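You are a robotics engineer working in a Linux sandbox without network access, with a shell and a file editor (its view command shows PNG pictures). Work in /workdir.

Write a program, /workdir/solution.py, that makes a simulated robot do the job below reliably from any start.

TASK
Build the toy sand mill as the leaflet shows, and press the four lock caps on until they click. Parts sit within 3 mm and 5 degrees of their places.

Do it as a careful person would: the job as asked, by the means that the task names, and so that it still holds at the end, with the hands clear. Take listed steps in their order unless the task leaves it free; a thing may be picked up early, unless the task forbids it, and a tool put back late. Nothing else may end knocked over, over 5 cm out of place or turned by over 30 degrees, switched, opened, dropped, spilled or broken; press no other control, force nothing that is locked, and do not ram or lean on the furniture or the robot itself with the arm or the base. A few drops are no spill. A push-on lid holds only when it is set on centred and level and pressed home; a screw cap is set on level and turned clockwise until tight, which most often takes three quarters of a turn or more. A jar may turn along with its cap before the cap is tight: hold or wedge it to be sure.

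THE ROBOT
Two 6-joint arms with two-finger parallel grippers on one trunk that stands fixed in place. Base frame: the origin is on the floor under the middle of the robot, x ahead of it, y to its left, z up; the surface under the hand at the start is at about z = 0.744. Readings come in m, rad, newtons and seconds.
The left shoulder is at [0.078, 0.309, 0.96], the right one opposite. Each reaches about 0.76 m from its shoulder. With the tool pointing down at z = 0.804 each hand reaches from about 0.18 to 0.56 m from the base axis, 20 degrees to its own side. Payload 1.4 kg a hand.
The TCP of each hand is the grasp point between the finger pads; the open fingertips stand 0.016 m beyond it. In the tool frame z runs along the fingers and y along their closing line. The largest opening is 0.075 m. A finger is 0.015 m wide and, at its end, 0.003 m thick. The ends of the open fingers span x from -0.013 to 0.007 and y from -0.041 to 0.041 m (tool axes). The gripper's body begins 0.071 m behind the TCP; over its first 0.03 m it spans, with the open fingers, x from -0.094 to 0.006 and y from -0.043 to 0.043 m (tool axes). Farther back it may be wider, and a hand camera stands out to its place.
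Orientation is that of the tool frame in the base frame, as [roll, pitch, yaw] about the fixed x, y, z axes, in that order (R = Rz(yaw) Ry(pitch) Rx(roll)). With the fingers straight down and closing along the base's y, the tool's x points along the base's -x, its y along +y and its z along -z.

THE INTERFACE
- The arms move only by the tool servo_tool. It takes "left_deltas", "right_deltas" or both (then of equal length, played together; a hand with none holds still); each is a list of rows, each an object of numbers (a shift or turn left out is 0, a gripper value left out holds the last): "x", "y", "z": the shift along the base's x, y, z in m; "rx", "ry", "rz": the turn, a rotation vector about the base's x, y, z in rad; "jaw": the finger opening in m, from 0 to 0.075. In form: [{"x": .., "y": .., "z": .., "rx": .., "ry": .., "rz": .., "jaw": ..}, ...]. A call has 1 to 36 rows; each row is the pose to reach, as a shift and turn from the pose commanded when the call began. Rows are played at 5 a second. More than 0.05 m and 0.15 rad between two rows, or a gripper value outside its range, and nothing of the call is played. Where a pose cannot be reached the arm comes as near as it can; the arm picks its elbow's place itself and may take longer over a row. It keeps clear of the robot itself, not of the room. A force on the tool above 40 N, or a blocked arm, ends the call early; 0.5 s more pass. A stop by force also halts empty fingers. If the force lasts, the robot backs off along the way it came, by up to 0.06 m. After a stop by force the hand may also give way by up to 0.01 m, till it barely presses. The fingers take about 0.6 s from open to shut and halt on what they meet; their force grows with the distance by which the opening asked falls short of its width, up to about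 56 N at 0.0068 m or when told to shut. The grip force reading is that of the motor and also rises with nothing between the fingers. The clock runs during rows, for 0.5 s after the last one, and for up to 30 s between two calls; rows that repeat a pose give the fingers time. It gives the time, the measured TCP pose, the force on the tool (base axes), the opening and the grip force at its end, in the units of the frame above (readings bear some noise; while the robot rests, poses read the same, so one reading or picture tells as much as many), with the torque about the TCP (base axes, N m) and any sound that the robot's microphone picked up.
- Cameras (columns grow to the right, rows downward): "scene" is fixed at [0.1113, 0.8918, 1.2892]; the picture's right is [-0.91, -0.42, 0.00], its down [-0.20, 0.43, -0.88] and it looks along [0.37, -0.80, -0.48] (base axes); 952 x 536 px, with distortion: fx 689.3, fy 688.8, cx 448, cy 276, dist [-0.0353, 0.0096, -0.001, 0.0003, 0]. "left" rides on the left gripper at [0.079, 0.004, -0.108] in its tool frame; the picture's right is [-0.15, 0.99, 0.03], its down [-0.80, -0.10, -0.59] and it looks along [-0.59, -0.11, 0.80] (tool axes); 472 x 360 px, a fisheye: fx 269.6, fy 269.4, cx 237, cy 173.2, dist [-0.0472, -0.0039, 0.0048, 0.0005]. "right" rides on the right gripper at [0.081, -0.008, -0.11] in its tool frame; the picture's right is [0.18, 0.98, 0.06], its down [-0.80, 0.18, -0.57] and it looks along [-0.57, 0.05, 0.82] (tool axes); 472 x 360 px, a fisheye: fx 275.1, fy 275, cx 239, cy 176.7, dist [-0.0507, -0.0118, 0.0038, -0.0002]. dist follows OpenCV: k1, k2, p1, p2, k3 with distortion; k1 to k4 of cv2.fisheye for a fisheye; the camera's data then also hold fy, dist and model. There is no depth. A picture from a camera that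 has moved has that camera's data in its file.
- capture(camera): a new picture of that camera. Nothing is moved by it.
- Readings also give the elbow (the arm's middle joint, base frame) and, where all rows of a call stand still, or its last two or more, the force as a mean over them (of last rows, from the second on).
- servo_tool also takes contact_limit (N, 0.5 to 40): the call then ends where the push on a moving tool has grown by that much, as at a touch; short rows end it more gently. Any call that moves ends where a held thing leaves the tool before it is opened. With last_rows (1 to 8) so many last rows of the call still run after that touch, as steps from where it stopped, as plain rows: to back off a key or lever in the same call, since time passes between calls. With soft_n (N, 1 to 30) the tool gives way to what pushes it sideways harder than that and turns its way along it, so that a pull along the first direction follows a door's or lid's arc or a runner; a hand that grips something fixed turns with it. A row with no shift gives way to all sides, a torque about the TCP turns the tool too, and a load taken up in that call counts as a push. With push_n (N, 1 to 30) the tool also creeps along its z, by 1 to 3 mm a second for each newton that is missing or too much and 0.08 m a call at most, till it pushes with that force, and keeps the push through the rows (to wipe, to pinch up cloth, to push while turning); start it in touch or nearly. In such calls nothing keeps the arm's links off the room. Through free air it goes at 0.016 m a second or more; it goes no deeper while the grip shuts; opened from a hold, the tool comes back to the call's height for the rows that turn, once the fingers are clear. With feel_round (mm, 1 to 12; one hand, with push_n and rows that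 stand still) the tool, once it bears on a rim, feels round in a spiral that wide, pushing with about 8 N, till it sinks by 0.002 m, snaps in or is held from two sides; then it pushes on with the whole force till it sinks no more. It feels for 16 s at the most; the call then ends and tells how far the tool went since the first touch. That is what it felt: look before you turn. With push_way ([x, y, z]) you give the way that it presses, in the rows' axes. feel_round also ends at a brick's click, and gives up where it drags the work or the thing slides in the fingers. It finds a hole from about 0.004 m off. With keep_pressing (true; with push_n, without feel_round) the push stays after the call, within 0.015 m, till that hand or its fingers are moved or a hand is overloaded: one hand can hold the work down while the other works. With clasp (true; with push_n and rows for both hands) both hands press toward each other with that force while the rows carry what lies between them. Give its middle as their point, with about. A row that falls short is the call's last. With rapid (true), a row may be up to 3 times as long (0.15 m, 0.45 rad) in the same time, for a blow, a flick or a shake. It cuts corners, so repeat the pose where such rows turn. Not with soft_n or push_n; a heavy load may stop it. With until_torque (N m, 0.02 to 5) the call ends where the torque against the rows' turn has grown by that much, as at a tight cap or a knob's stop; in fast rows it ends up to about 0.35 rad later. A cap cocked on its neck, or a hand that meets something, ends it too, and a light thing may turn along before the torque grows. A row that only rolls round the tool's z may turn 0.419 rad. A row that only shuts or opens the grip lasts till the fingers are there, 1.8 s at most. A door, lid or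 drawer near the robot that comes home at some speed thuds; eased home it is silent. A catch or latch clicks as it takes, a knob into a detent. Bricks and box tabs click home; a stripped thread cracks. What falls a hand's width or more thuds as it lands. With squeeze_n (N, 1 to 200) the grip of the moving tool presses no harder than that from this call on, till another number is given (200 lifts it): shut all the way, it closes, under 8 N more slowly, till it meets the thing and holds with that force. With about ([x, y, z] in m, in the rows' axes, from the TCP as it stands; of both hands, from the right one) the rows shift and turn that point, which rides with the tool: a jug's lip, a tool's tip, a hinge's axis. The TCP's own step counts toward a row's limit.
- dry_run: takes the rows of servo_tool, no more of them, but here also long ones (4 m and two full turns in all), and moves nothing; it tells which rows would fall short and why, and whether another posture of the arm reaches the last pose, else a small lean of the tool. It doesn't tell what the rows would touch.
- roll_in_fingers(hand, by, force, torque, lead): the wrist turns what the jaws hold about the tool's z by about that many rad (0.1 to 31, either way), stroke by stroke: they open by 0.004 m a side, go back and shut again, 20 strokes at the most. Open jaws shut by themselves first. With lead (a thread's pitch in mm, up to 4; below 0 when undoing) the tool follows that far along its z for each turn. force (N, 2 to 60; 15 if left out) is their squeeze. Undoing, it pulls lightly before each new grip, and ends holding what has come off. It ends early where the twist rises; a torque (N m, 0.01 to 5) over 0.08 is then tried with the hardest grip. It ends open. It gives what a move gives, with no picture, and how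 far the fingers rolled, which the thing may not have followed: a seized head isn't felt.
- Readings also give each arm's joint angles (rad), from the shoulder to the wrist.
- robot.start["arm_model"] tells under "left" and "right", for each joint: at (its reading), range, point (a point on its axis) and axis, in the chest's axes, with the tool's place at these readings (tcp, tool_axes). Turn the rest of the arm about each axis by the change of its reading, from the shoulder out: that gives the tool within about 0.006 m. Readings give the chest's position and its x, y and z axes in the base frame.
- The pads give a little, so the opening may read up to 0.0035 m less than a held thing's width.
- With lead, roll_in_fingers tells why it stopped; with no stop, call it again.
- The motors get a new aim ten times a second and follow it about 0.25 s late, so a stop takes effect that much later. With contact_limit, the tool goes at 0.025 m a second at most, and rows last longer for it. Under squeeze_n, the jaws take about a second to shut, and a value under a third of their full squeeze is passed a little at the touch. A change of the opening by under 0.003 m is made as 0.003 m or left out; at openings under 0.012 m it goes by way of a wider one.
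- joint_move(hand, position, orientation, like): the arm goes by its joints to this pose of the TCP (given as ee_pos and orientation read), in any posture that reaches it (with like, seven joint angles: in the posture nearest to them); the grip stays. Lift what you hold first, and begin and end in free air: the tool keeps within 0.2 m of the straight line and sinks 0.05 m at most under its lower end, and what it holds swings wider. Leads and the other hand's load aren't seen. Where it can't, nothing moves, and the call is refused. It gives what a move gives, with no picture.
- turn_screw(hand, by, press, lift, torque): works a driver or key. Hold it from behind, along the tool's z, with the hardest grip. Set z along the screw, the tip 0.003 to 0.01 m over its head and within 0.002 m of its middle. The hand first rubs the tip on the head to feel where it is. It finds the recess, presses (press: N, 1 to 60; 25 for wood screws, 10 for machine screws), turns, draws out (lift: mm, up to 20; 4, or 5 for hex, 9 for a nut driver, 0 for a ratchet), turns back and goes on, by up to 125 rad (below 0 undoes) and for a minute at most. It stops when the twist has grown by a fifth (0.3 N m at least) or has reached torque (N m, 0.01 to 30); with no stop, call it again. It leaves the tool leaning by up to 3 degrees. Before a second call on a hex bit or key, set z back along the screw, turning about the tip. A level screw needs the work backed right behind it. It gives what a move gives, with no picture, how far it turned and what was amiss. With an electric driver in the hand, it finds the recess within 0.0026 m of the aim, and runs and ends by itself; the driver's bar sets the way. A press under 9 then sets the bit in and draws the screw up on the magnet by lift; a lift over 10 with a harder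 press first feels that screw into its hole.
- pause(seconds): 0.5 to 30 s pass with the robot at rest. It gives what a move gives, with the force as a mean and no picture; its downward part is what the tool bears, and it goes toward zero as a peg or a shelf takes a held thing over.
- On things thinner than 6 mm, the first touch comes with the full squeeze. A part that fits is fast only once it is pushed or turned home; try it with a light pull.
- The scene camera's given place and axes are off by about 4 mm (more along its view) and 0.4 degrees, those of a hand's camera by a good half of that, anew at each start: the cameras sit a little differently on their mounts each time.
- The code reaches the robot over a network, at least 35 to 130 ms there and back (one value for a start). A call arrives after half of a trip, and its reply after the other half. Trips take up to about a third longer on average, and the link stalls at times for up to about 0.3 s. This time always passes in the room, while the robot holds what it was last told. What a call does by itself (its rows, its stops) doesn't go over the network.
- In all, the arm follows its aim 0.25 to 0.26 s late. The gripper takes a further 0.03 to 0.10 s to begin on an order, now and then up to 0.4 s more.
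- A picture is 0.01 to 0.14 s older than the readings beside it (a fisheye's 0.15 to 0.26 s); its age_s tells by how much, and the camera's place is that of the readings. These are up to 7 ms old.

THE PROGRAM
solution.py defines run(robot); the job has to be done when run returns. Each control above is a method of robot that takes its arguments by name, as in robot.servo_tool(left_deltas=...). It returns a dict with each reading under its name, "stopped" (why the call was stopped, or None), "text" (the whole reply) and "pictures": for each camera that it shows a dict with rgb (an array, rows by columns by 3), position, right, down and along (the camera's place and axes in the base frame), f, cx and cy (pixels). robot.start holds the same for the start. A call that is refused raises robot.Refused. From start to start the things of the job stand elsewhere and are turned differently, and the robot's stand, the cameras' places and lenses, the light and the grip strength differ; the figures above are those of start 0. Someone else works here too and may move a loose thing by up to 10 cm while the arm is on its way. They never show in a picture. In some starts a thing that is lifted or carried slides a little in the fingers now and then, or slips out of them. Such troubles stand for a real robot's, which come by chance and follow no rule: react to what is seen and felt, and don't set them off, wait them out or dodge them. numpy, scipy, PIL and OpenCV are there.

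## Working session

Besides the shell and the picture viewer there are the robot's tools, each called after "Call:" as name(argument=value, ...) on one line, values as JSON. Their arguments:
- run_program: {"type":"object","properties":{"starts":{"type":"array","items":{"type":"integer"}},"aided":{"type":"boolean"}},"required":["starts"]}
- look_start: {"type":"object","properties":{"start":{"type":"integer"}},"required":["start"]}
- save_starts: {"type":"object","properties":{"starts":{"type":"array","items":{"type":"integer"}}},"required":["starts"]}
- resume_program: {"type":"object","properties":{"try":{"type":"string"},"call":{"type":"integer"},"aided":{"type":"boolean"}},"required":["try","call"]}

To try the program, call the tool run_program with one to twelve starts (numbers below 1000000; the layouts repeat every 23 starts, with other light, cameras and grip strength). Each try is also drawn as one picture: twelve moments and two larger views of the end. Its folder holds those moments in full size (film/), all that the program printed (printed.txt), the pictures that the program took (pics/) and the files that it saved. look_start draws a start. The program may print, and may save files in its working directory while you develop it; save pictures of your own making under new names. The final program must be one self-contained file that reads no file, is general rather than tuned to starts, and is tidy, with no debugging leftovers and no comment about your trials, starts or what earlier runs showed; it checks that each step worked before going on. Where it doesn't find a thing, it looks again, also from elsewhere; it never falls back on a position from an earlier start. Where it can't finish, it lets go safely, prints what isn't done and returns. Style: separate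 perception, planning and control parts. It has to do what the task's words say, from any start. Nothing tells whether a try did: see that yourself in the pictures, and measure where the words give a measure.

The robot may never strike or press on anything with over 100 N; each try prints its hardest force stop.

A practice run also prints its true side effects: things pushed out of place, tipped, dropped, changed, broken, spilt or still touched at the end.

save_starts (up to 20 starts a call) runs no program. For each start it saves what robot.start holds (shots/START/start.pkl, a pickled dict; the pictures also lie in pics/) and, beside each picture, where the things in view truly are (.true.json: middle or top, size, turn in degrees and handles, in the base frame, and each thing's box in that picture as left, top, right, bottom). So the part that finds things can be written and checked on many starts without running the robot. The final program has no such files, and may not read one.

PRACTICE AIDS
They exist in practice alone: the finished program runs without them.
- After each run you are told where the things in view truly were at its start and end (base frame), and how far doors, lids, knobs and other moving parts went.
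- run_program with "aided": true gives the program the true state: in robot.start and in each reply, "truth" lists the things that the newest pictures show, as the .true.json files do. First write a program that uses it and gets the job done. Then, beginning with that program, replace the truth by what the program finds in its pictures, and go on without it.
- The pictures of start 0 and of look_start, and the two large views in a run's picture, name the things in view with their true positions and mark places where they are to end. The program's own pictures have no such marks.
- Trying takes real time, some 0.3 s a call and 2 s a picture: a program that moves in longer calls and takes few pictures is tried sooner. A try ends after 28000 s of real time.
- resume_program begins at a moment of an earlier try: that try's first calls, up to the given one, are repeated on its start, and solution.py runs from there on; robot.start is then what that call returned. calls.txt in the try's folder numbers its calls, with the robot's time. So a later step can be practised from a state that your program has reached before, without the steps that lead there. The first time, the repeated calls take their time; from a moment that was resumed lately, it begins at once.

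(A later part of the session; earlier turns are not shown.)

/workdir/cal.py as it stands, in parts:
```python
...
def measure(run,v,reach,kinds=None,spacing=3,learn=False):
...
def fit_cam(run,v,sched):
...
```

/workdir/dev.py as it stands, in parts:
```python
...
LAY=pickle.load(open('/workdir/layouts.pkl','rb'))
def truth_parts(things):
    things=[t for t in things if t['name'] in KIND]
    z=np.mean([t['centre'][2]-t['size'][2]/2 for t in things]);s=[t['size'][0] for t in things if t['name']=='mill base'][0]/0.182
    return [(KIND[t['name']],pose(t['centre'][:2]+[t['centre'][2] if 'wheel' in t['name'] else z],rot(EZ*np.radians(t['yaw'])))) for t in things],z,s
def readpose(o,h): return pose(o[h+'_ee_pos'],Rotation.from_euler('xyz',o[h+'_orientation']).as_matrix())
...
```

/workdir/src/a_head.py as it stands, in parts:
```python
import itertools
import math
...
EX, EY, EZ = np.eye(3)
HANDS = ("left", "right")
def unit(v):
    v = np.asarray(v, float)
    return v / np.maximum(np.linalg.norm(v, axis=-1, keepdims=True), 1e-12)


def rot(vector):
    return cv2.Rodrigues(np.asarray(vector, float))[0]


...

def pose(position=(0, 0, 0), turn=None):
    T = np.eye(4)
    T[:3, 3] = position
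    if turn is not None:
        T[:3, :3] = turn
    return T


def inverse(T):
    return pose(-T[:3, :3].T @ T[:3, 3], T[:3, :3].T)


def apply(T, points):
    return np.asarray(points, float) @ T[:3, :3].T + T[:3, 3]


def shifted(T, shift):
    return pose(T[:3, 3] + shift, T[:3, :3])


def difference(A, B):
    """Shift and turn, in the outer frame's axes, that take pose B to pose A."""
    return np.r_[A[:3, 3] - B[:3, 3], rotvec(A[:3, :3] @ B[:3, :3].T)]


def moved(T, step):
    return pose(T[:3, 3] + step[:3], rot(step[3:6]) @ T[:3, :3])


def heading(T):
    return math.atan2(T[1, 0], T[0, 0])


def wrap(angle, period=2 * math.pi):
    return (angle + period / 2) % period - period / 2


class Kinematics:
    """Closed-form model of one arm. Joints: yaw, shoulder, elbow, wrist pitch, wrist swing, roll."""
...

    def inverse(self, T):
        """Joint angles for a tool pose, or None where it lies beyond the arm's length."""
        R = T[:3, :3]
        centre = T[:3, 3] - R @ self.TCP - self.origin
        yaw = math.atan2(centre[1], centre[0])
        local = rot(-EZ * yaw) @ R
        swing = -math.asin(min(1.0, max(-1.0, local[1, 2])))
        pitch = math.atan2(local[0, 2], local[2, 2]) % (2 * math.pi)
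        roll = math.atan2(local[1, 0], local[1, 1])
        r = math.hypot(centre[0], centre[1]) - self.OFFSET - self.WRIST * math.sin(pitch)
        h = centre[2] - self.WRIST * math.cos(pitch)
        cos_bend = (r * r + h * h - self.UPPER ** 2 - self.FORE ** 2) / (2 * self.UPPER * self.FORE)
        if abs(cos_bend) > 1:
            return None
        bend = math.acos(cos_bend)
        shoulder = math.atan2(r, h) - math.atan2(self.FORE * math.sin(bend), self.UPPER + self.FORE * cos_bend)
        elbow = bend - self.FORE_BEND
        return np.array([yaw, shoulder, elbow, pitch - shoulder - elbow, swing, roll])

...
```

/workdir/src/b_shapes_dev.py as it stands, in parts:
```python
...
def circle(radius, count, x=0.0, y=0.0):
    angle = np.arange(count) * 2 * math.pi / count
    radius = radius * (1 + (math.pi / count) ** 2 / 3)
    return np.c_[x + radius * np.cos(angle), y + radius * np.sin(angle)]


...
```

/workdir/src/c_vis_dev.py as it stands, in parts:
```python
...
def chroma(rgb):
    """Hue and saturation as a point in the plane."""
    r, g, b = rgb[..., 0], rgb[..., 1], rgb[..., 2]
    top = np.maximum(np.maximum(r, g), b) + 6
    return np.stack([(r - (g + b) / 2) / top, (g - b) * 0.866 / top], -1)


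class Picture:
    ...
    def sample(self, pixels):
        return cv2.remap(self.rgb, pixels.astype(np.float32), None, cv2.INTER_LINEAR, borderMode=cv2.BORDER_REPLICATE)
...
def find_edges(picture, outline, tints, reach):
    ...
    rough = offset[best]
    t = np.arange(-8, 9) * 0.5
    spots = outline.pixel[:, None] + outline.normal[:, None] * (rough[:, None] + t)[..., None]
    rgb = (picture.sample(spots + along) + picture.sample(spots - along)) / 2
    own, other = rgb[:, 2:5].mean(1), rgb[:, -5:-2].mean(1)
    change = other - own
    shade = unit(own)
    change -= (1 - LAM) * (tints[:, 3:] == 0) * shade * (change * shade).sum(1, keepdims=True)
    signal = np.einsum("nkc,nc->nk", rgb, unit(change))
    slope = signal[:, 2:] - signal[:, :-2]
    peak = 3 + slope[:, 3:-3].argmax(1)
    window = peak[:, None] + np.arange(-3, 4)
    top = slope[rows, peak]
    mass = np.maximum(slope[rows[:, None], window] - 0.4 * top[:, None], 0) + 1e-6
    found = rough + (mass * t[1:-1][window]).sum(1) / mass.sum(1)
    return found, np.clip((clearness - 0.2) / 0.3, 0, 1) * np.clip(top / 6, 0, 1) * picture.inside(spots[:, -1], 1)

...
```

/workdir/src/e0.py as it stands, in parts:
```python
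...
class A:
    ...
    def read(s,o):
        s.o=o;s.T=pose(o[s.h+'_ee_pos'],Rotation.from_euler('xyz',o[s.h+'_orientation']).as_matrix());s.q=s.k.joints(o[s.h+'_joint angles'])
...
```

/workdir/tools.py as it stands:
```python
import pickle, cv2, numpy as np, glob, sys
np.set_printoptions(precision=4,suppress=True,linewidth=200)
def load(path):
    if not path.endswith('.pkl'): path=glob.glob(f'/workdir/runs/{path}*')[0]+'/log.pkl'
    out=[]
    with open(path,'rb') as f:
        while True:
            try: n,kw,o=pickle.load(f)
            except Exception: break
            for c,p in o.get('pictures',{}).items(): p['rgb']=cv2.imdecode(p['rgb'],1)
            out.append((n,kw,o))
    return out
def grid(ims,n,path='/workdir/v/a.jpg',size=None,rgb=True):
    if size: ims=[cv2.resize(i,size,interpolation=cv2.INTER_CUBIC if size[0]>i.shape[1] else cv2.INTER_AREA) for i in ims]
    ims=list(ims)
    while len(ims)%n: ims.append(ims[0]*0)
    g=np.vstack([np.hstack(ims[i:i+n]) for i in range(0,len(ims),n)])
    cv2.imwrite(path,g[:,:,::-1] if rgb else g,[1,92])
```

View /workdir/v/top.png

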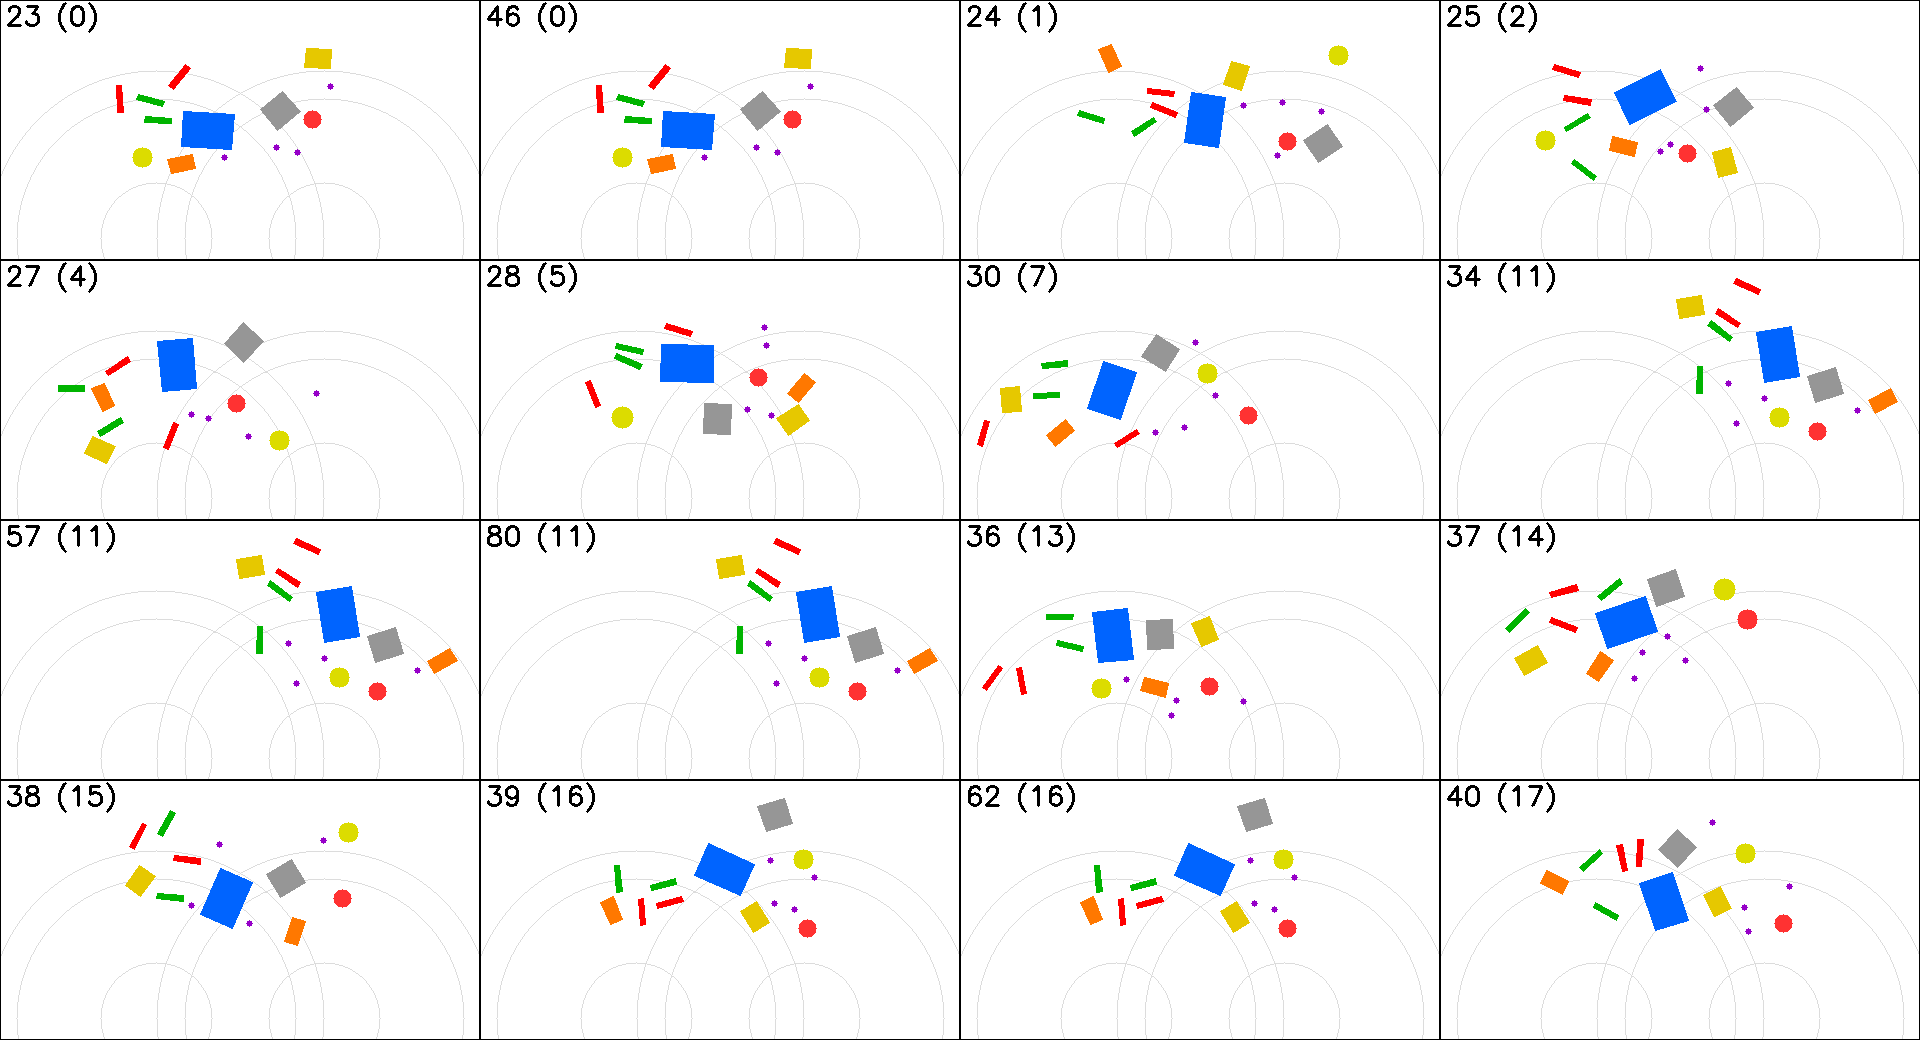

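```bash
cd /workdir; cat > t10.py <<'E'
from cal import *
im=np.full((900,900,3),30,np.uint8);P=lambda c:(int(450+c[0]*440),int(450-c[1]*440))
for r in(.2,.4,.6,.8): cv2.circle(im,(450,450),int(r*440),(70,70,70))
col=dict(base=(60,120,255),short=(255,40,40),tall=(0,220,0),big=(255,255,0),hopper=(200,200,90),small=(255,140,0),sieve=(255,100,160),cap=(200,60,255),deck=(255,255,255),table=(0,230,230));col['finger+']=(120,120,120)
S={};rel={}
for s in LAY:
    d=pickle.load(open(f'shots/{s}/start.pkl','rb'));parts,z,sc=truth_parts(LAY[s])
    if len(parts)<14: continue
    run=dict(parts=parts,s=sc,M={})
    for c,p in d['pictures'].items():
        pic=Picture(p);v=dict(cam=c,p=p,C=pic.stated,C0=pic.stated)
        if c!='scene': run['M'][c]=inverse(readpose(d,c))@pic.stated;v['gap']=d[c+'_finger_gap']
        K=['base','tall','short','cap','sieve','hopper']
        if fit_cam(run,v,[(30,K),(20,K),(12,K),(8,K),(4,K),(3,K)])<0.7: continue
        pic,B,ol,dd,w,m=measure(run,v,3)
        ci=chroma(pic.sample((ol.pixel-ol.normal*2.5)[None])[0]);co=chroma(pic.sample((ol.pixel+ol.normal*6)[None])[0])
        tb=np.median(co[(ol.behind<0)&(ol.body<14)],0);S.setdefault('table',[]).append(tb)
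        for i in set(ol.body):
            if (ol.body==i).sum()>10 and w[ol.body==i].mean()>0.3 and B[i][0] in col: t=np.median(ci[ol.body==i],0);S.setdefault(B[i][0],[]).append(t);rel.setdefault(B[i][0],[]).append([np.linalg.norm(t-tb),np.linalg.norm(t)-np.linalg.norm(tb)])
for k,v in S.items():
    v=np.array(v)
    for c in v: cv2.circle(im,P(c),2,col[k],-1)
    print(k,len(v),np.median(v,0).round(2),np.percentile(rel[k],[2,10,50],axis=0).round(2).T.tolist() if k in rel else '')
grid([im],1)
E
timeout 400 python3 t10.py
```

```text
table 110 [0.2  0.16] 
base 109 [-0.41 -0.33] [[0.66, 0.71, 0.78], [0.08, 0.15, 0.25]]
short 163 [0.68 0.09] [[0.41, 0.43, 0.5], [0.27, 0.35, 0.43]]
tall 175 [-0.19  0.45] [[0.36, 0.41, 0.49], [0.11, 0.15, 0.23]]
small 85 [0.6  0.22] [[0.26, 0.31, 0.4], [0.23, 0.28, 0.36]]
deck 101 [0.06 0.05] [[0.13, 0.14, 0.18], [-0.26, -0.23, -0.17]]
hopper 88 [0.49 0.51] [[0.3, 0.34, 0.44], [0.28, 0.33, 0.44]]
sieve 89 [0.69 0.07] [[0.4, 0.44, 0.5], [0.32, 0.36, 0.43]]
cap 256 [ 0.06 -0.42] [[0.46, 0.52, 0.6], [-0.01, 0.05, 0.15]]
finger+ 64 [0.18 0.14] [[0.01, 0.02, 0.05], [-0.18, -0.12, -0.03]]
big 85 [0.45 0.46] [[0.23, 0.28, 0.39], [0.23, 0.28, 0.38]]
```

View /workdir/v/a.jpg

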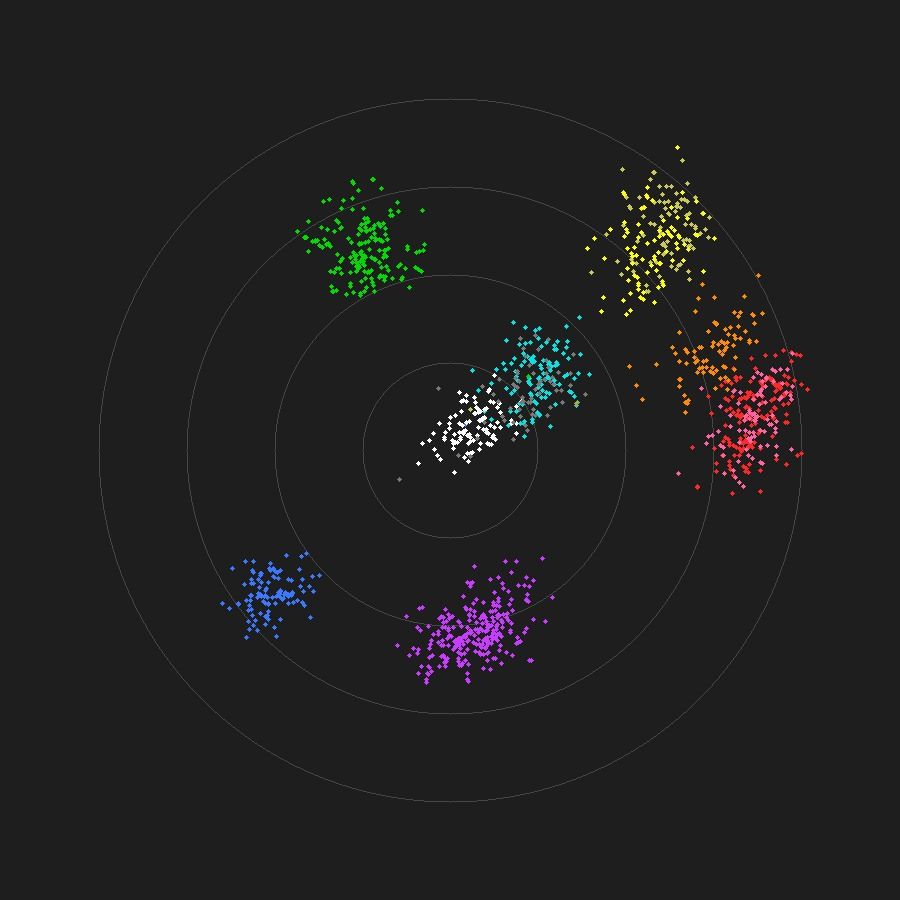

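```bash
cd /workdir; cat > src/b_shapes.py <<'E'


# ======================================================================================
# Shapes of the parts and of the robot (mm; the kit's true scale is measured at run time)
# ======================================================================================

PIN_X, PIN_Y, PIN_RADIUS, PIN_HEIGHT = 38.27, 34.45, 4.88, 13.5
PLATE_HEIGHT, POST_RADIUS = 11.3, 9.27
POST_HEIGHT = {"short": 55.6, "tall": 83.7}
BAR_TOP = {"short": 37.0, "tall": 47.5}
PADDLE_RADIUS, DRUM_RADIUS = {"big": 36.1, "small": 26.6}, {"big": 29.55, "small": 20.5}
DRUM_HALF, AXLE_RADIUS = 16.15, 3.9
DECK_THICKNESS, COLLAR_RADIUS, COLLAR_TOP = 5.0, 22.0, 21.0
HOPPER_RADIUS, HOPPER_HEIGHT, SPOUT_HEIGHT, LEDGE_HEIGHT = 35.8, 52.6, 10.2, 45.0
KNOB_RADIUS, KNOB_TOP, CAP_RADIUS, CAP_HEIGHT = 7.8, 22.4, 9.08, 15.2
KIT = {"base": 1, "tall": 2, "short": 2, "hopper": 1, "sieve": 1, "big": 1, "small": 1, "deck": 1, "cap": 4}
NAMES = {"base": "mill base", "short": "short side frame", "tall": "tall side frame", "big": "big paddle wheel",
         "small": "small paddle wheel", "deck": "top deck", "cap": "lock cap", "hopper": "sand hopper",
         "sieve": "hopper sieve"}
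FRAMES, WHEELS, ROUND = ("short", "tall"), ("big", "small"), ("cap", "hopper", "sieve")
CORNERS = [(1, 1), (1, -1), (-1, -1), (-1, 1)]
MM = 0.001


class Piece:
    """A convex solid, given by its corners."""

    def __init__(self, corners, edged):
        self.corners = np.asarray(corners, float) * MM
        self.centre = (self.corners.min(0) + self.corners.max(0)) / 2
        self.radius = np.linalg.norm(self.corners - self.centre, axis=1).max()
        self.planes = np.unique(ConvexHull(self.corners).equations.round(7), axis=0)
        self.edged = edged

    def distance(self, points):
        return (points @ self.planes[:, :3].T + self.planes[:, 3]).max(1)


class Shape:
    """A union of convex pieces. The outlines of the edged pieces and the flat marks are sought in pictures."""

    def __init__(self, edged=(), plain=(), marks=()):
        self.pieces = [Piece(p, True) for p in edged] + [Piece(p, False) for p in plain]
        self.marks = [m * MM for m in marks]
        self.corners = np.vstack([p.corners for p in self.pieces])
        self.centre = (self.corners.min(0) + self.corners.max(0)) / 2
        self.radius = np.linalg.norm(self.corners - self.centre, axis=1).max()

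    def distance(self, points):
        return np.min([piece.distance(points) for piece in self.pieces], axis=0)

    @functools.lru_cache(maxsize=None)
    def spread(self, count, depth):
        """Well spread points that lie at least that deep inside."""
        low, high = self.corners.min(0), self.corners.max(0)
        points = np.random.default_rng(0).uniform(low, high, (12000, 3))
        points = np.vstack([points, self.corners])
        distance = self.distance(points)
        points = points[distance <= max(-depth, 0.6 * distance.min()) + 1e-6]
        gaps, chosen = np.linalg.norm(points - self.centre, axis=1) + 0.01, []
        for _ in range(count):
            chosen.append(points[gaps.argmax()])
            gaps = np.minimum(gaps, np.linalg.norm(points - chosen[-1], axis=1))
        return np.array(chosen)


def circle(radius, count, x=0.0, y=0.0):
    angle = np.arange(count) * 2 * math.pi / count
    radius = radius * (1 + (math.pi / count) ** 2 / 3)
    return np.c_[x + radius * np.cos(angle), y + radius * np.sin(angle)]


def level(outline, z):
    return np.c_[outline, np.full(len(outline), float(z))]


def lathe(profile, count, x=0.0, y=0.0):
    return np.vstack([level(circle(r, count, x, y), z) for r, z in profile])


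def domed(radius, foot, top, fillet):
    return [(radius, foot)] + [(radius - fillet * (1 - math.cos(a)), top - fillet * (1 - math.sin(a)))
                               for a in np.radians([0, 30, 60, 90])]


def box(x, y, z):
    return np.array(list(itertools.product(x, y, z)), float)


def pin(x, y, foot):
    return lathe(domed(PIN_RADIUS, foot, foot + PIN_HEIGHT, 3.25), 12, x, y)


def base_shape():
    def rim(inset, z):
        angle = np.radians(np.arange(0, 91, 11.25))
        corner = np.c_[61.6 + (29 - inset) * np.cos(angle), 33.9 + (29 - inset) * np.sin(angle)]
        return level(np.vstack([corner * signs for signs in CORNERS]), z)
    plate = np.vstack([rim(1.35, 0), rim(0, 1.2), rim(0, PLATE_HEIGHT - 1.75), rim(1.75, PLATE_HEIGHT)])
    return Shape([plate] + [pin(i * PIN_X, j * PIN_Y, PLATE_HEIGHT) for i, j in CORNERS])


def frame_shape(kind):
    top, bar = POST_HEIGHT[kind], BAR_TOP[kind]
    horn = [(4.65, 0), (4.65, 7.2), (7.2, 11.8), (12.6, 11.8), (18.9, 0)]
    pieces = [box((-31, 31), (-4.75, 4.75), (bar - 14.9, bar))]
    for side in (1, -1):
        pieces += [lathe([(POST_RADIUS, 0), (POST_RADIUS, top - 1.6), (POST_RADIUS - 1.6, top)], 20, side * PIN_X),
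                   pin(side * PIN_X, 0, top),
                   np.array([(side * x, y, bar + z) for y in (-4.75, 4.75) for x, z in horn])]
    return Shape(pieces)


def wheel_shape(kind):
    rollers = [(DRUM_RADIUS[kind], DRUM_HALF, 28), (6.55, 28.25, 14), (AXLE_RADIUS, 44.75, 12)]
    paddle = box((-PADDLE_RADIUS[kind], PADDLE_RADIUS[kind]), (-DRUM_HALF, DRUM_HALF), (-1.4, 1.4))
    return Shape([lathe([(r, -half), (r, half)], count)[:, [0, 2, 1]] for r, half, count in rollers]
                 + [paddle @ rot(EY * math.radians(22.5 + 45 * k)).T for k in range(4)])


def deck_shape():
    holes = [circle(4.53, 14, i * PIN_X, j * PIN_Y) for i, j in CORNERS]
    return Shape(plain=[box((-52.2, 52.2), (-48.14, 48.14), (0, DECK_THICKNESS)),
                        lathe([(COLLAR_RADIUS, DECK_THICKNESS), (COLLAR_RADIUS, COLLAR_TOP)], 28)],
                 marks=[level(m, DECK_THICKNESS) for m in holes + [np.array(CORNERS) * [52.2, 48.14]]])


def finger_shape(side):
    """In tool axes, with the pad's face at y = 0."""
    tip = [(5.9, -0.1, 16.5), (5.9, 2.8, 16.5), (-7.2, -0.1, 16.5), (-7.2, 2.8, 16.5), (5.55, 8.1, -12),
           (5.55, 1.4, -55), (5.55, 15, -55), (-50, 1.4, -35), (-50, 12, -35), (-50, 1.4, -55), (-50, 15, -55)]
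    root = [(5.5, 8, -12), (-20, 8, -12), (5.5, 27, -50), (5.5, 27, -58), (5.5, 1, -58), (-50, 1, -35),
            (-95, 1, -52), (-95, 1, -58), (-95, 25, -58), (-95, 25, -52)]
    return Shape([np.array(tip) * [1, side, 1]], [np.array(root) * [1, side, 1]])


SHAPES = {
    "base": base_shape(), "deck": deck_shape(),
    "short": frame_shape("short"), "tall": frame_shape("tall"),
    "big": wheel_shape("big"), "small": wheel_shape("small"),
    "hopper": Shape([lathe([(18.5, 0), (18.5, SPOUT_HEIGHT)], 24),
                     lathe([(20.5, SPOUT_HEIGHT), (HOPPER_RADIUS, 43.5), (HOPPER_RADIUS, HOPPER_HEIGHT)], 32)]),
    "sieve": Shape([lathe([(32.67, 0), (32.67, 2.3)], 32),
                    lathe([(KNOB_RADIUS, 2.3), (KNOB_RADIUS, KNOB_TOP - 1.5), (KNOB_RADIUS - 1.5, KNOB_TOP)], 16)]),
    "cap": Shape([lathe(domed(CAP_RADIUS, 0, CAP_HEIGHT, 4.0), 20)]),
    "finger+": finger_shape(1), "finger-": finger_shape(-1),
    "palm": Shape(plain=[box((-94, 7), (-46, 46), (-86, -55)), lathe([(32, -86), (32, -200)], 10, -44)]),
    "bracket": Shape(plain=[box((-15, 75), (-12, 12), (-128, -114)), box((70, 100), (-22, 22), (-136, -105))]),
    "link": Shape(plain=[lathe([(45, -30), (45, 290)], 8)]),
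    "wrist": Shape(plain=[lathe([(48, -40), (48, 105)], 8)]),
}
E
cat > src/c_vision.py <<'E'


# ======================================================================================
# Perception: pictures, colours and edges
# ======================================================================================

PAINT = {"base": "blue", "short": "red", "sieve": "red", "small": "orange", "tall": "green", "big": "yellow",
         "hopper": "yellow", "cap": "purple", "deck": "white"}
# Range of hue in degrees, usual chroma, and usual chroma distance from the table top.
COLOURS = {"blue": (195, 246, (-0.41, -0.33), 0.75), "red": (-25, 27, (0.68, 0.08), 0.48),
           "orange": (2, 36, (0.6, 0.22), 0.38), "yellow": (33, 66, (0.47, 0.49), 0.38),
           "green": (80, 160, (-0.19, 0.45), 0.48), "purple": (250, 325, (0.06, -0.42), 0.58)}
USUAL_TABLE = np.array([0.2, 0.16])


def chroma(rgb):
    """Hue and saturation as a point in the plane."""
    r, g, b = rgb[..., 0], rgb[..., 1], rgb[..., 2]
    top = np.maximum(np.maximum(r, g), b) + 6
    return np.stack([(r - (g + b) / 2) / top, (g - b) * 0.866 / top], -1)


def likeness(colours, paint, table):
    """How much chroma values look like a paint rather than like the table, from 0 to 1."""
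    if paint == "white":
        way = unit(np.array([0.04, 0.03]) - table)
        near = np.clip((0.24 - np.linalg.norm(colours - (table + 0.18 * way), axis=-1)) / 0.08, 0, 1)
        return near * np.clip(((colours - table) @ way - 0.05) / 0.06, 0, 1)
    low, high, usual, contrast = COLOURS[paint]
    hue = np.degrees(np.arctan2(colours[..., 1], colours[..., 0]))
    inside = (high - low) / 2 - np.abs(wrap(hue - (low + high) / 2, 360))
    strength = (colours - table) @ unit(usual - table) / contrast
    return np.clip(0.5 + inside / 8, 0, 1) * np.clip((strength - 0.3) / 0.4, 0, 1)


class Picture:
    """A picture, its lens, and the arms' postures when it was taken."""

    def __init__(self, name, data, postures):
        self.name, self.postures = name, dict(postures)
        self.rgb = np.ascontiguousarray(data["rgb"])
        self.height, self.width = self.rgb.shape[:2]
        self.focal = np.array([data["f"], data.get("fy", data["f"])], float)
        self.middle = np.array([data["cx"], data["cy"]], float)
        self.dist = np.array(data.get("dist", np.zeros(5)), float)
        self.fisheye = data.get("model") == "fisheye"
        u, _, vt = np.linalg.svd(np.array([data["right"], data["down"], data["along"]], float).T)
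        self.stated = self.camera = pose(data["position"], u @ vt)
        self.table = USUAL_TABLE
        self.matches = {}

    def project(self, points):
        k = self.dist
        if self.fisheye:
            r = np.hypot(points[:, 0], points[:, 1]) + 1e-12
            angle = np.arctan2(r, points[:, 2])
            a = np.minimum(angle, 1.3) ** 2
            flat = points[:, :2] * (angle * (1 + a * (k[0] + a * (k[1] + a * (k[2] + a * k[3])))) / r)[:, None]
        else:
            x, y = (points[:, :2] / np.maximum(points[:, 2:], 1e-3)).T
            a = np.minimum(x * x + y * y, 1.5)
            gain = 1 + a * (k[0] + a * (k[1] + a * k[4]))
            flat = np.c_[x * gain + 2 * k[2] * x * y + k[3] * (a + 2 * x * x),
                         y * gain + k[2] * (a + 2 * y * y) + 2 * k[3] * x * y]
        return flat * self.focal + self.middle

    def rays(self, pixels):
        flat = (np.asarray(pixels, float) - self.middle) / self.focal
        k = self.dist
        if self.fisheye:
            r = np.hypot(flat[:, 0], flat[:, 1]) + 1e-12
            angle = r
            for _ in range(6):
                a = np.minimum(angle, 1.3) ** 2
                angle = r / (1 + a * (k[0] + a * (k[1] + a * (k[2] + a * k[3]))))
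            return np.c_[flat * (np.sin(angle) / r)[:, None], np.cos(angle)]
        guess = np.c_[flat, np.ones(len(flat))]
        for _ in range(4):
            guess[:, :2] += flat - (self.project(guess) - self.middle) / self.focal
        return unit(guess)

    def locate(self, points):
        """Pixels of points in the room."""
        return self.project(apply(inverse(self.camera), points))

    def inside(self, pixels, margin=3):
        u, v = pixels[..., 0], pixels[..., 1]
        ok = (u > margin) & (v > margin) & (u < self.width - 1 - margin) & (v < self.height - 1 - margin)
        if self.fisheye:
            ok &= np.hypot(u - self.middle[0], v - self.middle[1]) < 0.94 * self.focal[0] - margin
        return ok

    def sample(self, pixels):
        return cv2.remap(self.rgb, pixels.astype(np.float32), None, cv2.INTER_LINEAR,
                         borderMode=cv2.BORDER_REPLICATE).astype(np.float32)

    def learn_table(self, height):
        x, y = np.meshgrid(np.arange(0.27, 0.68, 0.015), np.arange(-0.5, 0.5, 0.015))
        pixels = self.locate(level(np.c_[x.ravel(), y.ravel()], height))
        rgb = self.sample(pixels[None])[0][self.inside(pixels)]
        colours = chroma(rgb)
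        plausible = (np.linalg.norm(colours - USUAL_TABLE, axis=1) < 0.19) & (rgb.max(1) > 100)
        if plausible.sum() > 60:
            self.table = np.median(colours[plausible], 0)

    def shows(self, part):
        """True or False where the picture tells whether the part is where it is believed to be, else None."""
        count, share = self.matches.get(part, (0, 0.0))
        return None if count < 10 else share >= 0.55


def first_hits(bodies, rays):
    """Index of and distance to the nearest body on each ray. A body is (kind, pose in the camera, scale)."""
    def cone(to, radius):
        reach = to @ to - radius ** 2
        return math.sqrt(reach) if reach > 0 else -np.inf

    which, depth = np.full(len(rays), -1), np.full(len(rays), np.inf)
    for index, (kind, T, scale) in enumerate(bodies):
        shape = SHAPES[kind]
        eye = -T[:3, :3].T @ T[:3, 3] / scale
        near = np.flatnonzero(rays @ (T[:3, :3] @ (shape.centre - eye)) > cone(shape.centre - eye, shape.radius))
        if not len(near):
            continue
        local = rays[near] @ T[:3, :3]
        for piece in shape.pieces:
            some = np.flatnonzero(local @ (piece.centre - eye) > cone(piece.centre - eye, piece.radius))
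            if not len(some):
                continue
            height = piece.planes[:, :3] @ eye + piece.planes[:, 3]
            front = height > 0
            if not front.any():
                continue
            nearness = (piece.planes[:, :3] / -height[:, None]) @ local[some].T
            enter, leave = nearness[front].min(0), nearness[~front].max(0)
            hit = (enter > 0) & (enter >= leave)
            rows, distance = near[some[hit]], scale / enter[hit]
            closer = distance < depth[rows]
            which[rows[closer]], depth[rows[closer]] = index, distance[closer]
    return which, depth


def loops(shape, eye):
    """The closed outlines of a shape as seen from a point, and whether each is a flat mark."""
    for piece in shape.pieces:
        if piece.edged:
            way = piece.centre - eye
            way /= math.sqrt(way @ way)
            side = skew(way)[:, 2 if abs(way[2]) < 0.9 else 0]
            seen = (piece.corners - eye) @ np.array([side, skew(way) @ side, way]).T
            if seen[:, 2].min() > 0.005:
                flat = (seen[:, :2] / seen[:, 2:]).astype(np.float32)
                yield piece.corners[cv2.convexHull(flat, clockwise=False, returnPoints=False)[:, 0]], False
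    for mark in shape.marks:
        if eye[2] > mark[0, 2]:
            yield mark, True


class Outline:
    """Points on the visible outlines of some bodies, each with its outward direction in the picture."""

    def __init__(self, picture, bodies, wanted, spacing=3.0):
        rows = [(np.zeros(0, int), np.zeros(0, bool)) + (np.zeros((0, 3)),) * 3]
        for index in wanted:
            kind, T, scale = bodies[index]
            for local, ahead, is_mark in self.trace(picture, SHAPES[kind], T, scale, spacing):
                rows.append((np.full(len(local), index), np.full(len(local), is_mark), local,
                             apply(T, local * scale), apply(T, ahead * scale)))
        self.body, self.is_mark, self.local, self.point, ahead = (np.concatenate(c) for c in zip(*rows))
        self.pixel = picture.project(self.point)
        along = unit(picture.project(ahead) - self.pixel)
        self.normal = np.c_[along[:, 1], -along[:, 0]]
        self.keep(picture.inside(self.pixel, 4) & (self.point[:, 2] > 0.01))
        self.keep(self.visible(picture, bodies))

    @staticmethod
    def trace(picture, shape, T, scale, spacing):
        centre = apply(T, shape.centre * scale)
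        size = 1.2 * shape.radius / np.linalg.norm(centre) * picture.focal[0]
        if not picture.inside(picture.project(centre[None]), -size)[0]:
            return
        eye = -T[:3, :3].T @ T[:3, 3] / scale
        for loop, is_mark in loops(shape, eye):
            loop = np.concatenate([loop, loop[:1]])
            length = np.linalg.norm(np.diff(unit(loop - eye), axis=0), axis=1) * picture.focal[0] + 1e-9
            ends = np.cumsum(length)
            count = max(int(ends[-1] / spacing), 4)
            at = (np.arange(count) + 0.5) * ends[-1] / count
            k = np.searchsorted(ends, at)
            pace = (loop[k + 1] - loop[k]) / length[k, None]
            local = loop[k + 1] - pace * (ends[k] - at)[:, None]
            yield local, local + 0.05 * pace, is_mark

    def visible(self, picture, bodies):
        """Which points are neither hidden nor in front of something of the same colour."""
        offsets = np.array([-3.0, -0.8, 1.0, 3.0])
        probes = self.pixel + self.normal * offsets[:, None, None]
        which, depth = (a.reshape(4, -1) for a in first_hits(bodies, picture.rays(probes.reshape(-1, 2))))
        paints = np.array([PAINT.get(b[0], "dark").replace("orange", "red") for b in bodies] + [""])
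        distance = np.linalg.norm(self.point, axis=1)
        own = (which[1] == self.body) & ((which[0] == self.body) | (depth[0] > distance))
        clear = ((paints[which[2:]] != paints[self.body]) & (depth[2:] > distance - 0.006)).all(0)
        on_face = (depth > distance - 0.002 - 4 * np.abs(offsets[:, None]) * distance / picture.focal[0]).all(0)
        on_tip = (paints[self.body] != "dark") | (self.local[:, 2] > np.where(self.local[:, 0] < -0.01, -0.02, -0.008))
        return own & on_tip & np.where(self.is_mark, on_face, clear)

    def keep(self, mask):
        for name, value in list(vars(self).items()):
            setattr(self, name, value[mask])

    def profiles(self, picture, offsets):
        spots = self.pixel[:, None] + self.normal[:, None] * offsets[..., None]
        along = np.c_[-self.normal[:, 1], self.normal[:, 0]][:, None] * 0.6
        return (picture.sample(spots + along) + picture.sample(spots - along)) / 2

    def seek(self, picture, bodies, reach):
        """Find each point's edge within its reach (pixels): its weight, and the plane of sight that holds it."""
        self.weight, self.plane = np.zeros(0), np.zeros((0, 3))
        if not len(self.body):
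            return
        paints = np.array([PAINT.get(b[0], "dark") for b in bodies])[self.body]
        rough, clearness = self.colour_step(picture, paints, np.broadcast_to(reach, self.body.shape))
        found, steepness = self.steepest(picture, rough, (paints != "dark") & (paints != "white"))
        edge = self.pixel + self.normal * found[:, None]
        self.weight = np.clip((clearness - 0.2) / 0.3, 0, 1) * np.clip(steepness / 6, 0, 1) * picture.inside(edge)
        beside = edge + np.c_[-self.normal[:, 1], self.normal[:, 0]] * 0.5
        self.plane = unit(np.cross(picture.rays(beside), picture.rays(edge)))
        self.plane *= picture.focal[0] / np.linalg.norm(self.point, axis=1, keepdims=True)

    def colour_step(self, picture, paints, reach):
        """Where along each normal the body's colour ends, and how clearly."""
        half = int(math.ceil(reach.max()))
        offsets = np.arange(-half - 3.0, half + 4.0)
        rgb = self.profiles(picture, offsets[None])
        like = np.zeros(rgb.shape[:2])
        for paint in np.unique(paints):
            some = rgb[paints == paint]
            if paint == "dark":
                light = some.max(2)
                value = np.clip(1.5 - (light - np.minimum(light.min(1, keepdims=True), 100)) / 35, 0, 1)
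            else:
                value = likeness(chroma(some), paint, picture.table)
            if paint == "white":
                light = np.log(some.min(2) + 8)
                brightest = ndimage.maximum_filter1d(light * (value > 0.5), 9, axis=1)
                value *= np.clip(1.15 + (light - brightest) / 0.35, 0, 1)
            like[paints == paint] = value
        steps = ndimage.correlate1d(like, np.array([1, 1, 1, 0, -1, -1, -1]) / 3, axis=1)[:, 3:-3]
        share = offsets[3:-3] / reach[:, None]
        best = (steps * (1 - 0.5 * share ** 2) - 9 * (np.abs(share) > 1)).argmax(1)
        return offsets[3:-3][best], steps[np.arange(len(best)), best]

    def steepest(self, picture, rough, coloured):
        """The edge to a fraction of a pixel. On coloured bodies, mere shading counts for little."""
        offsets = np.arange(-8, 9) * 0.5
        rgb = self.profiles(picture, rough[:, None] + offsets)
        own = rgb[:, 2:5].mean(1)
        change, shade = rgb[:, -5:-2].mean(1) - own, unit(own)
        change -= 0.75 * coloured[:, None] * shade * (change * shade).sum(1, keepdims=True)
        signal = np.einsum("nkc,nc->nk", rgb, unit(change))
        slope = signal[:, 2:] - signal[:, :-2]
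        window = slope[:, 3:-3].argmax(1)[:, None] + np.arange(7)
        slope = np.take_along_axis(slope, window, 1)
        mass = np.maximum(slope - 0.4 * slope[:, 3:4], 0) + 1e-6
        return rough + (mass * offsets[1:-1][window]).sum(1) / mass.sum(1), slope[:, 3]

    def equations(self, index, T, scale, swell):
        """One body's residuals in pixels, their slopes by its twist, scale and swell, and their weights."""
        own = self.body == index
        arm = self.local[own] @ T[:3, :3].T
        point, plane = arm * scale + T[:3, 3], self.plane[own]
        slopes = np.c_[plane, np.cross(point, plane), (plane * arm).sum(1), np.ones(len(point))]
        return (plane * point).sum(1) + swell, slopes, self.weight[own]

    def common_shift(self, picture, bodies, reach):
        """Take as the edges the one shift of the whole picture that puts the outlines best on their colours."""
        paints = np.array([PAINT.get(b[0], "dark") for b in bodies])[self.body]
        colours = chroma(cv2.blur(picture.rgb, (5, 5)).astype(np.float32))
        steps = np.arange(-reach, reach + 1, 2.5)
        shifts = np.stack(np.meshgrid(steps, steps), -1).reshape(-1, 1, 2)
        score = -4 * (shifts[:, 0] ** 2).sum(1) / reach ** 2
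        for paint in set(paints) & set(COLOURS):
            like = likeness(colours, paint, picture.table).astype(np.float32)
            for sign in (1, -1):
                spots = (self.pixel - sign * 3.5 * self.normal)[paints == paint] + shifts
                score += sign * cv2.remap(like, spots.astype(np.float32), None, cv2.INTER_NEAREST,
                                          borderMode=cv2.BORDER_REPLICATE).sum(1)
        self.pixel = self.pixel + shifts[score.argmax()] * (paints != "dark")[:, None]
E
cat > src/d_world.py <<'E'


# ======================================================================================
# Perception: one Kalman filter over the parts, the cameras and the arms' true geometry
# ======================================================================================

Posture = collections.namedtuple("Posture", "joints lag gap gripping")


class Guess:
    """A pose, with the slopes of its twist by the filter's state."""

    def __init__(self, T, slopes):
        self.T, self.slopes = T, slopes

    def __matmul__(self, other):
        if isinstance(other, Guess):
            return Guess(self.T @ other.T, self.slopes + adjoint(self.T) @ other.slopes)
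        return Guess(self.T @ other, self.slopes)

    def inverse(self):
        T = inverse(self.T)
        return Guess(T, -adjoint(T) @ self.slopes)


class Node:
    """An uncertain pose: six numbers of the state shift it and turn it about a pivot."""

    def __init__(self, world, T, sigmas):
        self.world, self.index = world, world.allot(sigmas)
        self.reference, self.pivot = T, T[:3, 3]

    def reset(self, T, sigmas, pivot=None):
        self.reference, self.pivot = T, T[:3, 3] if pivot is None else np.asarray(pivot, float)
        self.world.x[self.index] = 0
        self.world.P[self.index] = self.world.P[:, self.index] = 0
        self.loosen(sigmas)

    def loosen(self, sigmas):
        self.world.P[self.index, self.index] += np.square(sigmas)

    def guess(self):
        x = self.world.x[self.index]
        slopes = np.zeros((6, len(self.world.x)))
        slopes[:, self.index] = adjoint(pose(self.pivot + x[:3]))
        return Guess(pose(self.pivot + x[:3], rot(x[3:])) @ shifted(self.reference, -self.pivot), slopes)


class ArmModel:
    """Where the tool truly is for given joint readings: offsets, sag, backlash and a wandering rest."""

    TERMS = np.array([[0.025, 0.02, 0.02, 0.055, 0.05, 0.06],       # offset
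                      [0.004, 0.006, 0.006, 0.006, 0.006, 0.003],   # gain
                      [0, 0.0015, 0.0015, 0.002, 0.002, 0],         # sag per N m
                      [0, 0.002, 0.002, 0.002, 0.002, 0],           # backlash taken up by weight
                      [0.002, 0.0015, 0.0015, 0.002, 0.002, 0.002]])  # backlash taken up by friction
    WANDER = np.array([0.0013, 0.0012, 0.0015, 0.002, 0.002, 0.002])
    MASSES = np.array([1.5, 1.0, 0.47, 0.4, 0.7])

    def __init__(self, world, kinematics, mount):
        self.world, self.kin, self.stated_mount = world, kinematics, mount
        self.terms, self.wander = world.allot(self.TERMS.ravel()), world.allot(self.WANDER)
        self.stand = Node(world, pose(kinematics.origin), [0.012, 0.012, 0.008, 0.012, 0.015, 0])
        self.flange = Node(world, np.eye(4), [0.0015, 0.001, 0.002, 0.004, 0.004, 0])
        self.mount = Node(world, mount, [0.002] * 3 + [0.004] * 3)

    def weight_torques(self, q):
        _, points, axes = self.kin.chain(q)
        centres = np.vstack([(points[1:5] + points[2:]) / 2, points[5] + 0.08 * axes[5]])
        moments = np.array([self.MASSES[max(j - 1, 0):] @ (centres[max(j - 1, 0):] - points[j]) for j in range(6)])
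        return 9.81 * (moments[:, 0] * axes[:, 1] - moments[:, 1] * axes[:, 0])

    def corrected(self, q, lag):
        torques = self.weight_torques(q)
        features = np.array([np.ones(6), q - [0, 0.4, 1.4, 1, 0, 0], torques - [0, 6, 5, 0, 0, 0],
                             np.tanh(torques / [1, 0.3, 0.3, 0.08, 0.08, 1]), lag])
        x = self.world.x
        return q + (features * x[self.terms].reshape(-1, 6)).sum(0) + x[self.wander], features

    def footing(self):
        return self.stand.guess() @ pose(-self.kin.origin)

    def tool(self, q, lag=np.zeros(6)):
        q, features = self.corrected(q, lag)
        T, points, axes = self.kin.chain(q)
        twists = np.vstack([np.cross(points, axes).T, axes.T])
        slopes = np.zeros((6, len(self.world.x)))
        slopes[:, self.terms] = np.tile(twists, len(features)) * features.ravel()
        slopes[:, self.wander] = twists
        return self.footing() @ Guess(T, slopes) @ self.flange.guess()

    def solver(self):
        """A quick function from a true tool pose to joint readings, good to a few mm."""
        before, after = inverse(self.footing().T), inverse(self.flange.guess().T)
        offsets = self.world.x[self.terms[:6]]

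        def solve(T):
            q = self.kin.inverse(before @ T @ after)
            return None if q is None else q - offsets
        return solve

    def joints_for(self, T, lag=np.zeros(6)):
        true = self.kin.inverse(inverse(self.footing().T) @ T @ inverse(self.flange.guess().T), stretch=True)
        q = true - self.world.x[self.terms[:6]]
        return q + true - self.corrected(q, lag)[0]


class Part:
    """A part of the kit. Its holder is None on the table, a hand's name, or the part that it sits on."""

    def __init__(self, kind, node):
        self.kind, self.node, self.shape = kind, node, SHAPES[kind]
        self.holder, self.known, self.built = None, False, False

    def play(self):
        """How far it may have moved unnoticed."""
        if self.holder in HANDS:
            return np.array([0.0015, 0.0005, 0.0015, 0.02, 0.04, 0.02])
        if self.holder is None:
            lean = 0.04 if self.kind in WHEELS else 0.002
            return np.array([0.002, 0.002, 0.0001, lean, lean, 0.03])
        return np.array([0.0006, 0.0006, 0.001, 0.012, 0.3 if self.kind in WHEELS else 0.012, 0.012])


class World:
    SIZE = 208
    BLUR = {"yellow": 0.3, "orange": 0.25, "dark": 0.5}

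    def __init__(self, start):
        self.x, self.P, self.used = np.zeros(self.SIZE), np.zeros((self.SIZE, self.SIZE)), 0
        self.table = Node(self, pose([0, 0, 0.742]), [0, 0, 0.008, 0, 0, 0])
        self.size_index = self.allot([0.025])[0]
        self.swell = dict(zip(("scene",) + HANDS, self.allot([0.15] * 3)))
        self.x[list(self.swell.values())] = -0.18
        stated = {name: Picture(name, data, {}).stated for name, data in start["pictures"].items()}
        self.scene = Node(self, stated["scene"], [0.005] * 3 + [0.008] * 3)
        self.arms = {h: ArmModel(self, Kinematics(h, start), inverse(read_pose(start, h)) @ stated[h]) for h in HANDS}
        self.parts = [Part(kind, Node(self, np.eye(4), [0] * 6)) for kind, count in KIT.items() for _ in range(count)]
        self.base = self.parts[0]
        self.postures, self.table_tints, self.first_doubt = {}, {}, self.P.copy()

    def allot(self, sigmas):
        index = np.arange(self.used, self.used + len(sigmas))
        self.P[index, index] = np.square(sigmas)
        self.used += len(sigmas)
        return index

    @property
    def scale(self):
        return 1 + self.x[self.size_index]

    @property
    def table_height(self):
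        return self.table.guess().T[2, 3]

    def known(self):
        return [part for part in self.parts if part.known]

    def frame(self, holder, cache=None):
        cache = {} if cache is None else cache
        if holder not in cache:
            if holder is None:
                cache[holder] = self.table.guess()
            elif holder in HANDS:
                cache[holder] = self.arms[holder].tool(*self.postures[holder][:2])
            else:
                cache[holder] = self.frame(holder.holder, cache) @ holder.node.guess()
        return cache[holder]

    def where(self, thing):
        """Pose of a part or of a hand's tool."""
        return self.frame(thing).T

    def attach(self, part, holder, T, doubt=1.0, pivot=None):
        """From now on the part rides on this holder, at about this pose in the room."""
        local = inverse(self.where(holder)) @ T
        part.holder, part.known = holder, True
        part.node.reset(local, part.play() * doubt, pivot)

    def lay(self, part, T, doubt=2.0):
        """Take the part to rest on the table, turned like this pose."""
        lowest = apply(T, part.shape.corners * self.scale)[:, 2].min()
        free = 8 if part.kind in WHEELS or T[2, 2] < 0.95 else 1
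        self.attach(part, None, shifted(T, EZ * (self.table_height - lowest)),
                    np.array([doubt, doubt, free, min(free, 3), min(free, 3), doubt]))

    def advance(self, postures):
        """Take in new readings; what the arm models don't explain changes as the joints move."""
        for hand, posture in postures.items():
            travel = np.abs(posture.joints - self.postures.get(hand, posture).joints)
            kept = np.exp(-travel / 0.12 - min(travel.max() / 0.04, 0.1))
            index = self.arms[hand].wander
            self.x[index] *= kept
            self.P[index] *= kept[:, None]
            self.P[:, index] *= kept
            self.P[index, index] += (1 - kept ** 2) * ArmModel.WANDER ** 2
        self.postures = dict(postures)

    def view(self, picture):
        """The camera's pose, and each body's owner, kind and pose in the camera."""
        cache = {}
        if picture.name == "scene":
            camera = self.scene.guess()
        else:
            camera = self.frame(picture.name, cache) @ self.arms[picture.name].mount.guess()
        eye = camera.inverse()
        things = [(part, part.kind, eye @ self.frame(part, cache)) for part in self.known()]
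        for hand, posture in self.postures.items():
            tool = eye @ self.frame(hand, cache)
            things += [(hand, "finger+", tool @ pose(EY * posture.gap / 2)),
                       (hand, "finger-", tool @ pose(-EY * posture.gap / 2)), (None, "palm", tool)]
            if hand != picture.name:
                points = self.arms[hand].kin.chain(posture.joints)[1]
                things.append((None, "bracket", tool))
                for kind, a, b in zip(("link", "link", "wrist"), points[1:], points[2:]):
                    things.append((None, kind, eye @ pose(a, turning(EZ, b - a))))
        return camera.T, things

    def bodies(self, things):
        return [(kind, guess.T, self.scale if kind in KIT else 1.0) for _, kind, guess in things]

    def observe(self, picture, watched=()):
        """Fit the state to a picture. Watched parts that don't match are sought in widening circles."""
        self.advance(picture.postures)
        picture.camera = self.view(picture)[0]
        picture.table = self.table_tints.get(picture.name, USUAL_TABLE)
        picture.learn_table(self.table_height)
        self.table_tints[picture.name] = picture.table
        x, P = self.x, self.P
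        strikes = collections.Counter()
        for _ in range(5):
            self.x, self.P = x.copy(), P.copy()
            for part, count in strikes.items():
                part.node.loosen(part.play() * (0, 1, 3.5, 0)[count])
            posterior, misfits = self.fit(picture, [part for part in strikes if strikes[part] == 3])
            odd = [part for part, misfit in misfits.items() if strikes[part] < 3
                   and (misfit > 22 or ((part in watched or strikes[part]) and picture.shows(part) is False))]
            if not odd:
                break
            strikes.update(odd)
        self.P = posterior
        for part in strikes:
            if strikes[part] == 3:
                picture.matches[part] = (picture.matches.get(part, (0,))[0], 0.0)

    def fit(self, picture, ignored):
        """An iterated filter update on the edges. Gives the new covariance and each part's misfit."""
        prior, limit = self.x.copy(), None
        posterior, misfits = self.P, {}
        for _ in range(9):
            things = self.view(picture)[1]
            bodies = self.bodies(things)
            wanted = [i for i, (owner, _, _) in enumerate(things) if isinstance(owner, Part)
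                      or (owner == picture.name and not self.postures[owner].gripping)]
            outline = Outline(picture, bodies, wanted)
            if not len(outline.body):
                break
            reach = self.reach(picture, outline, things)
            if limit is None:
                limit = min(reach.max(), 18.0)
                sure = np.percentile(np.append(reach[outline.body < len(self.known())], 50), 20)
                if sure > 14:
                    outline.common_shift(picture, bodies, min(1.5 * sure, 50))
            reach = np.clip(reach, 2.5, max(limit, 2.5))
            outline.seek(picture, bodies, reach)
            for again in range(2):
                things = self.view(picture)[1] if again else things
                H, g, misfits = self.normal_equations(picture, outline, things, reach, ignored)
                posterior = np.linalg.solve(np.eye(self.SIZE) + self.P @ H, self.P)
                self.x = prior - posterior @ (g + H @ (prior - self.x))
            if limit <= 2.5:
                break
            limit /= 1.7
        picture.camera = self.view(picture)[0]
        return (posterior + posterior.T) / 2, misfits

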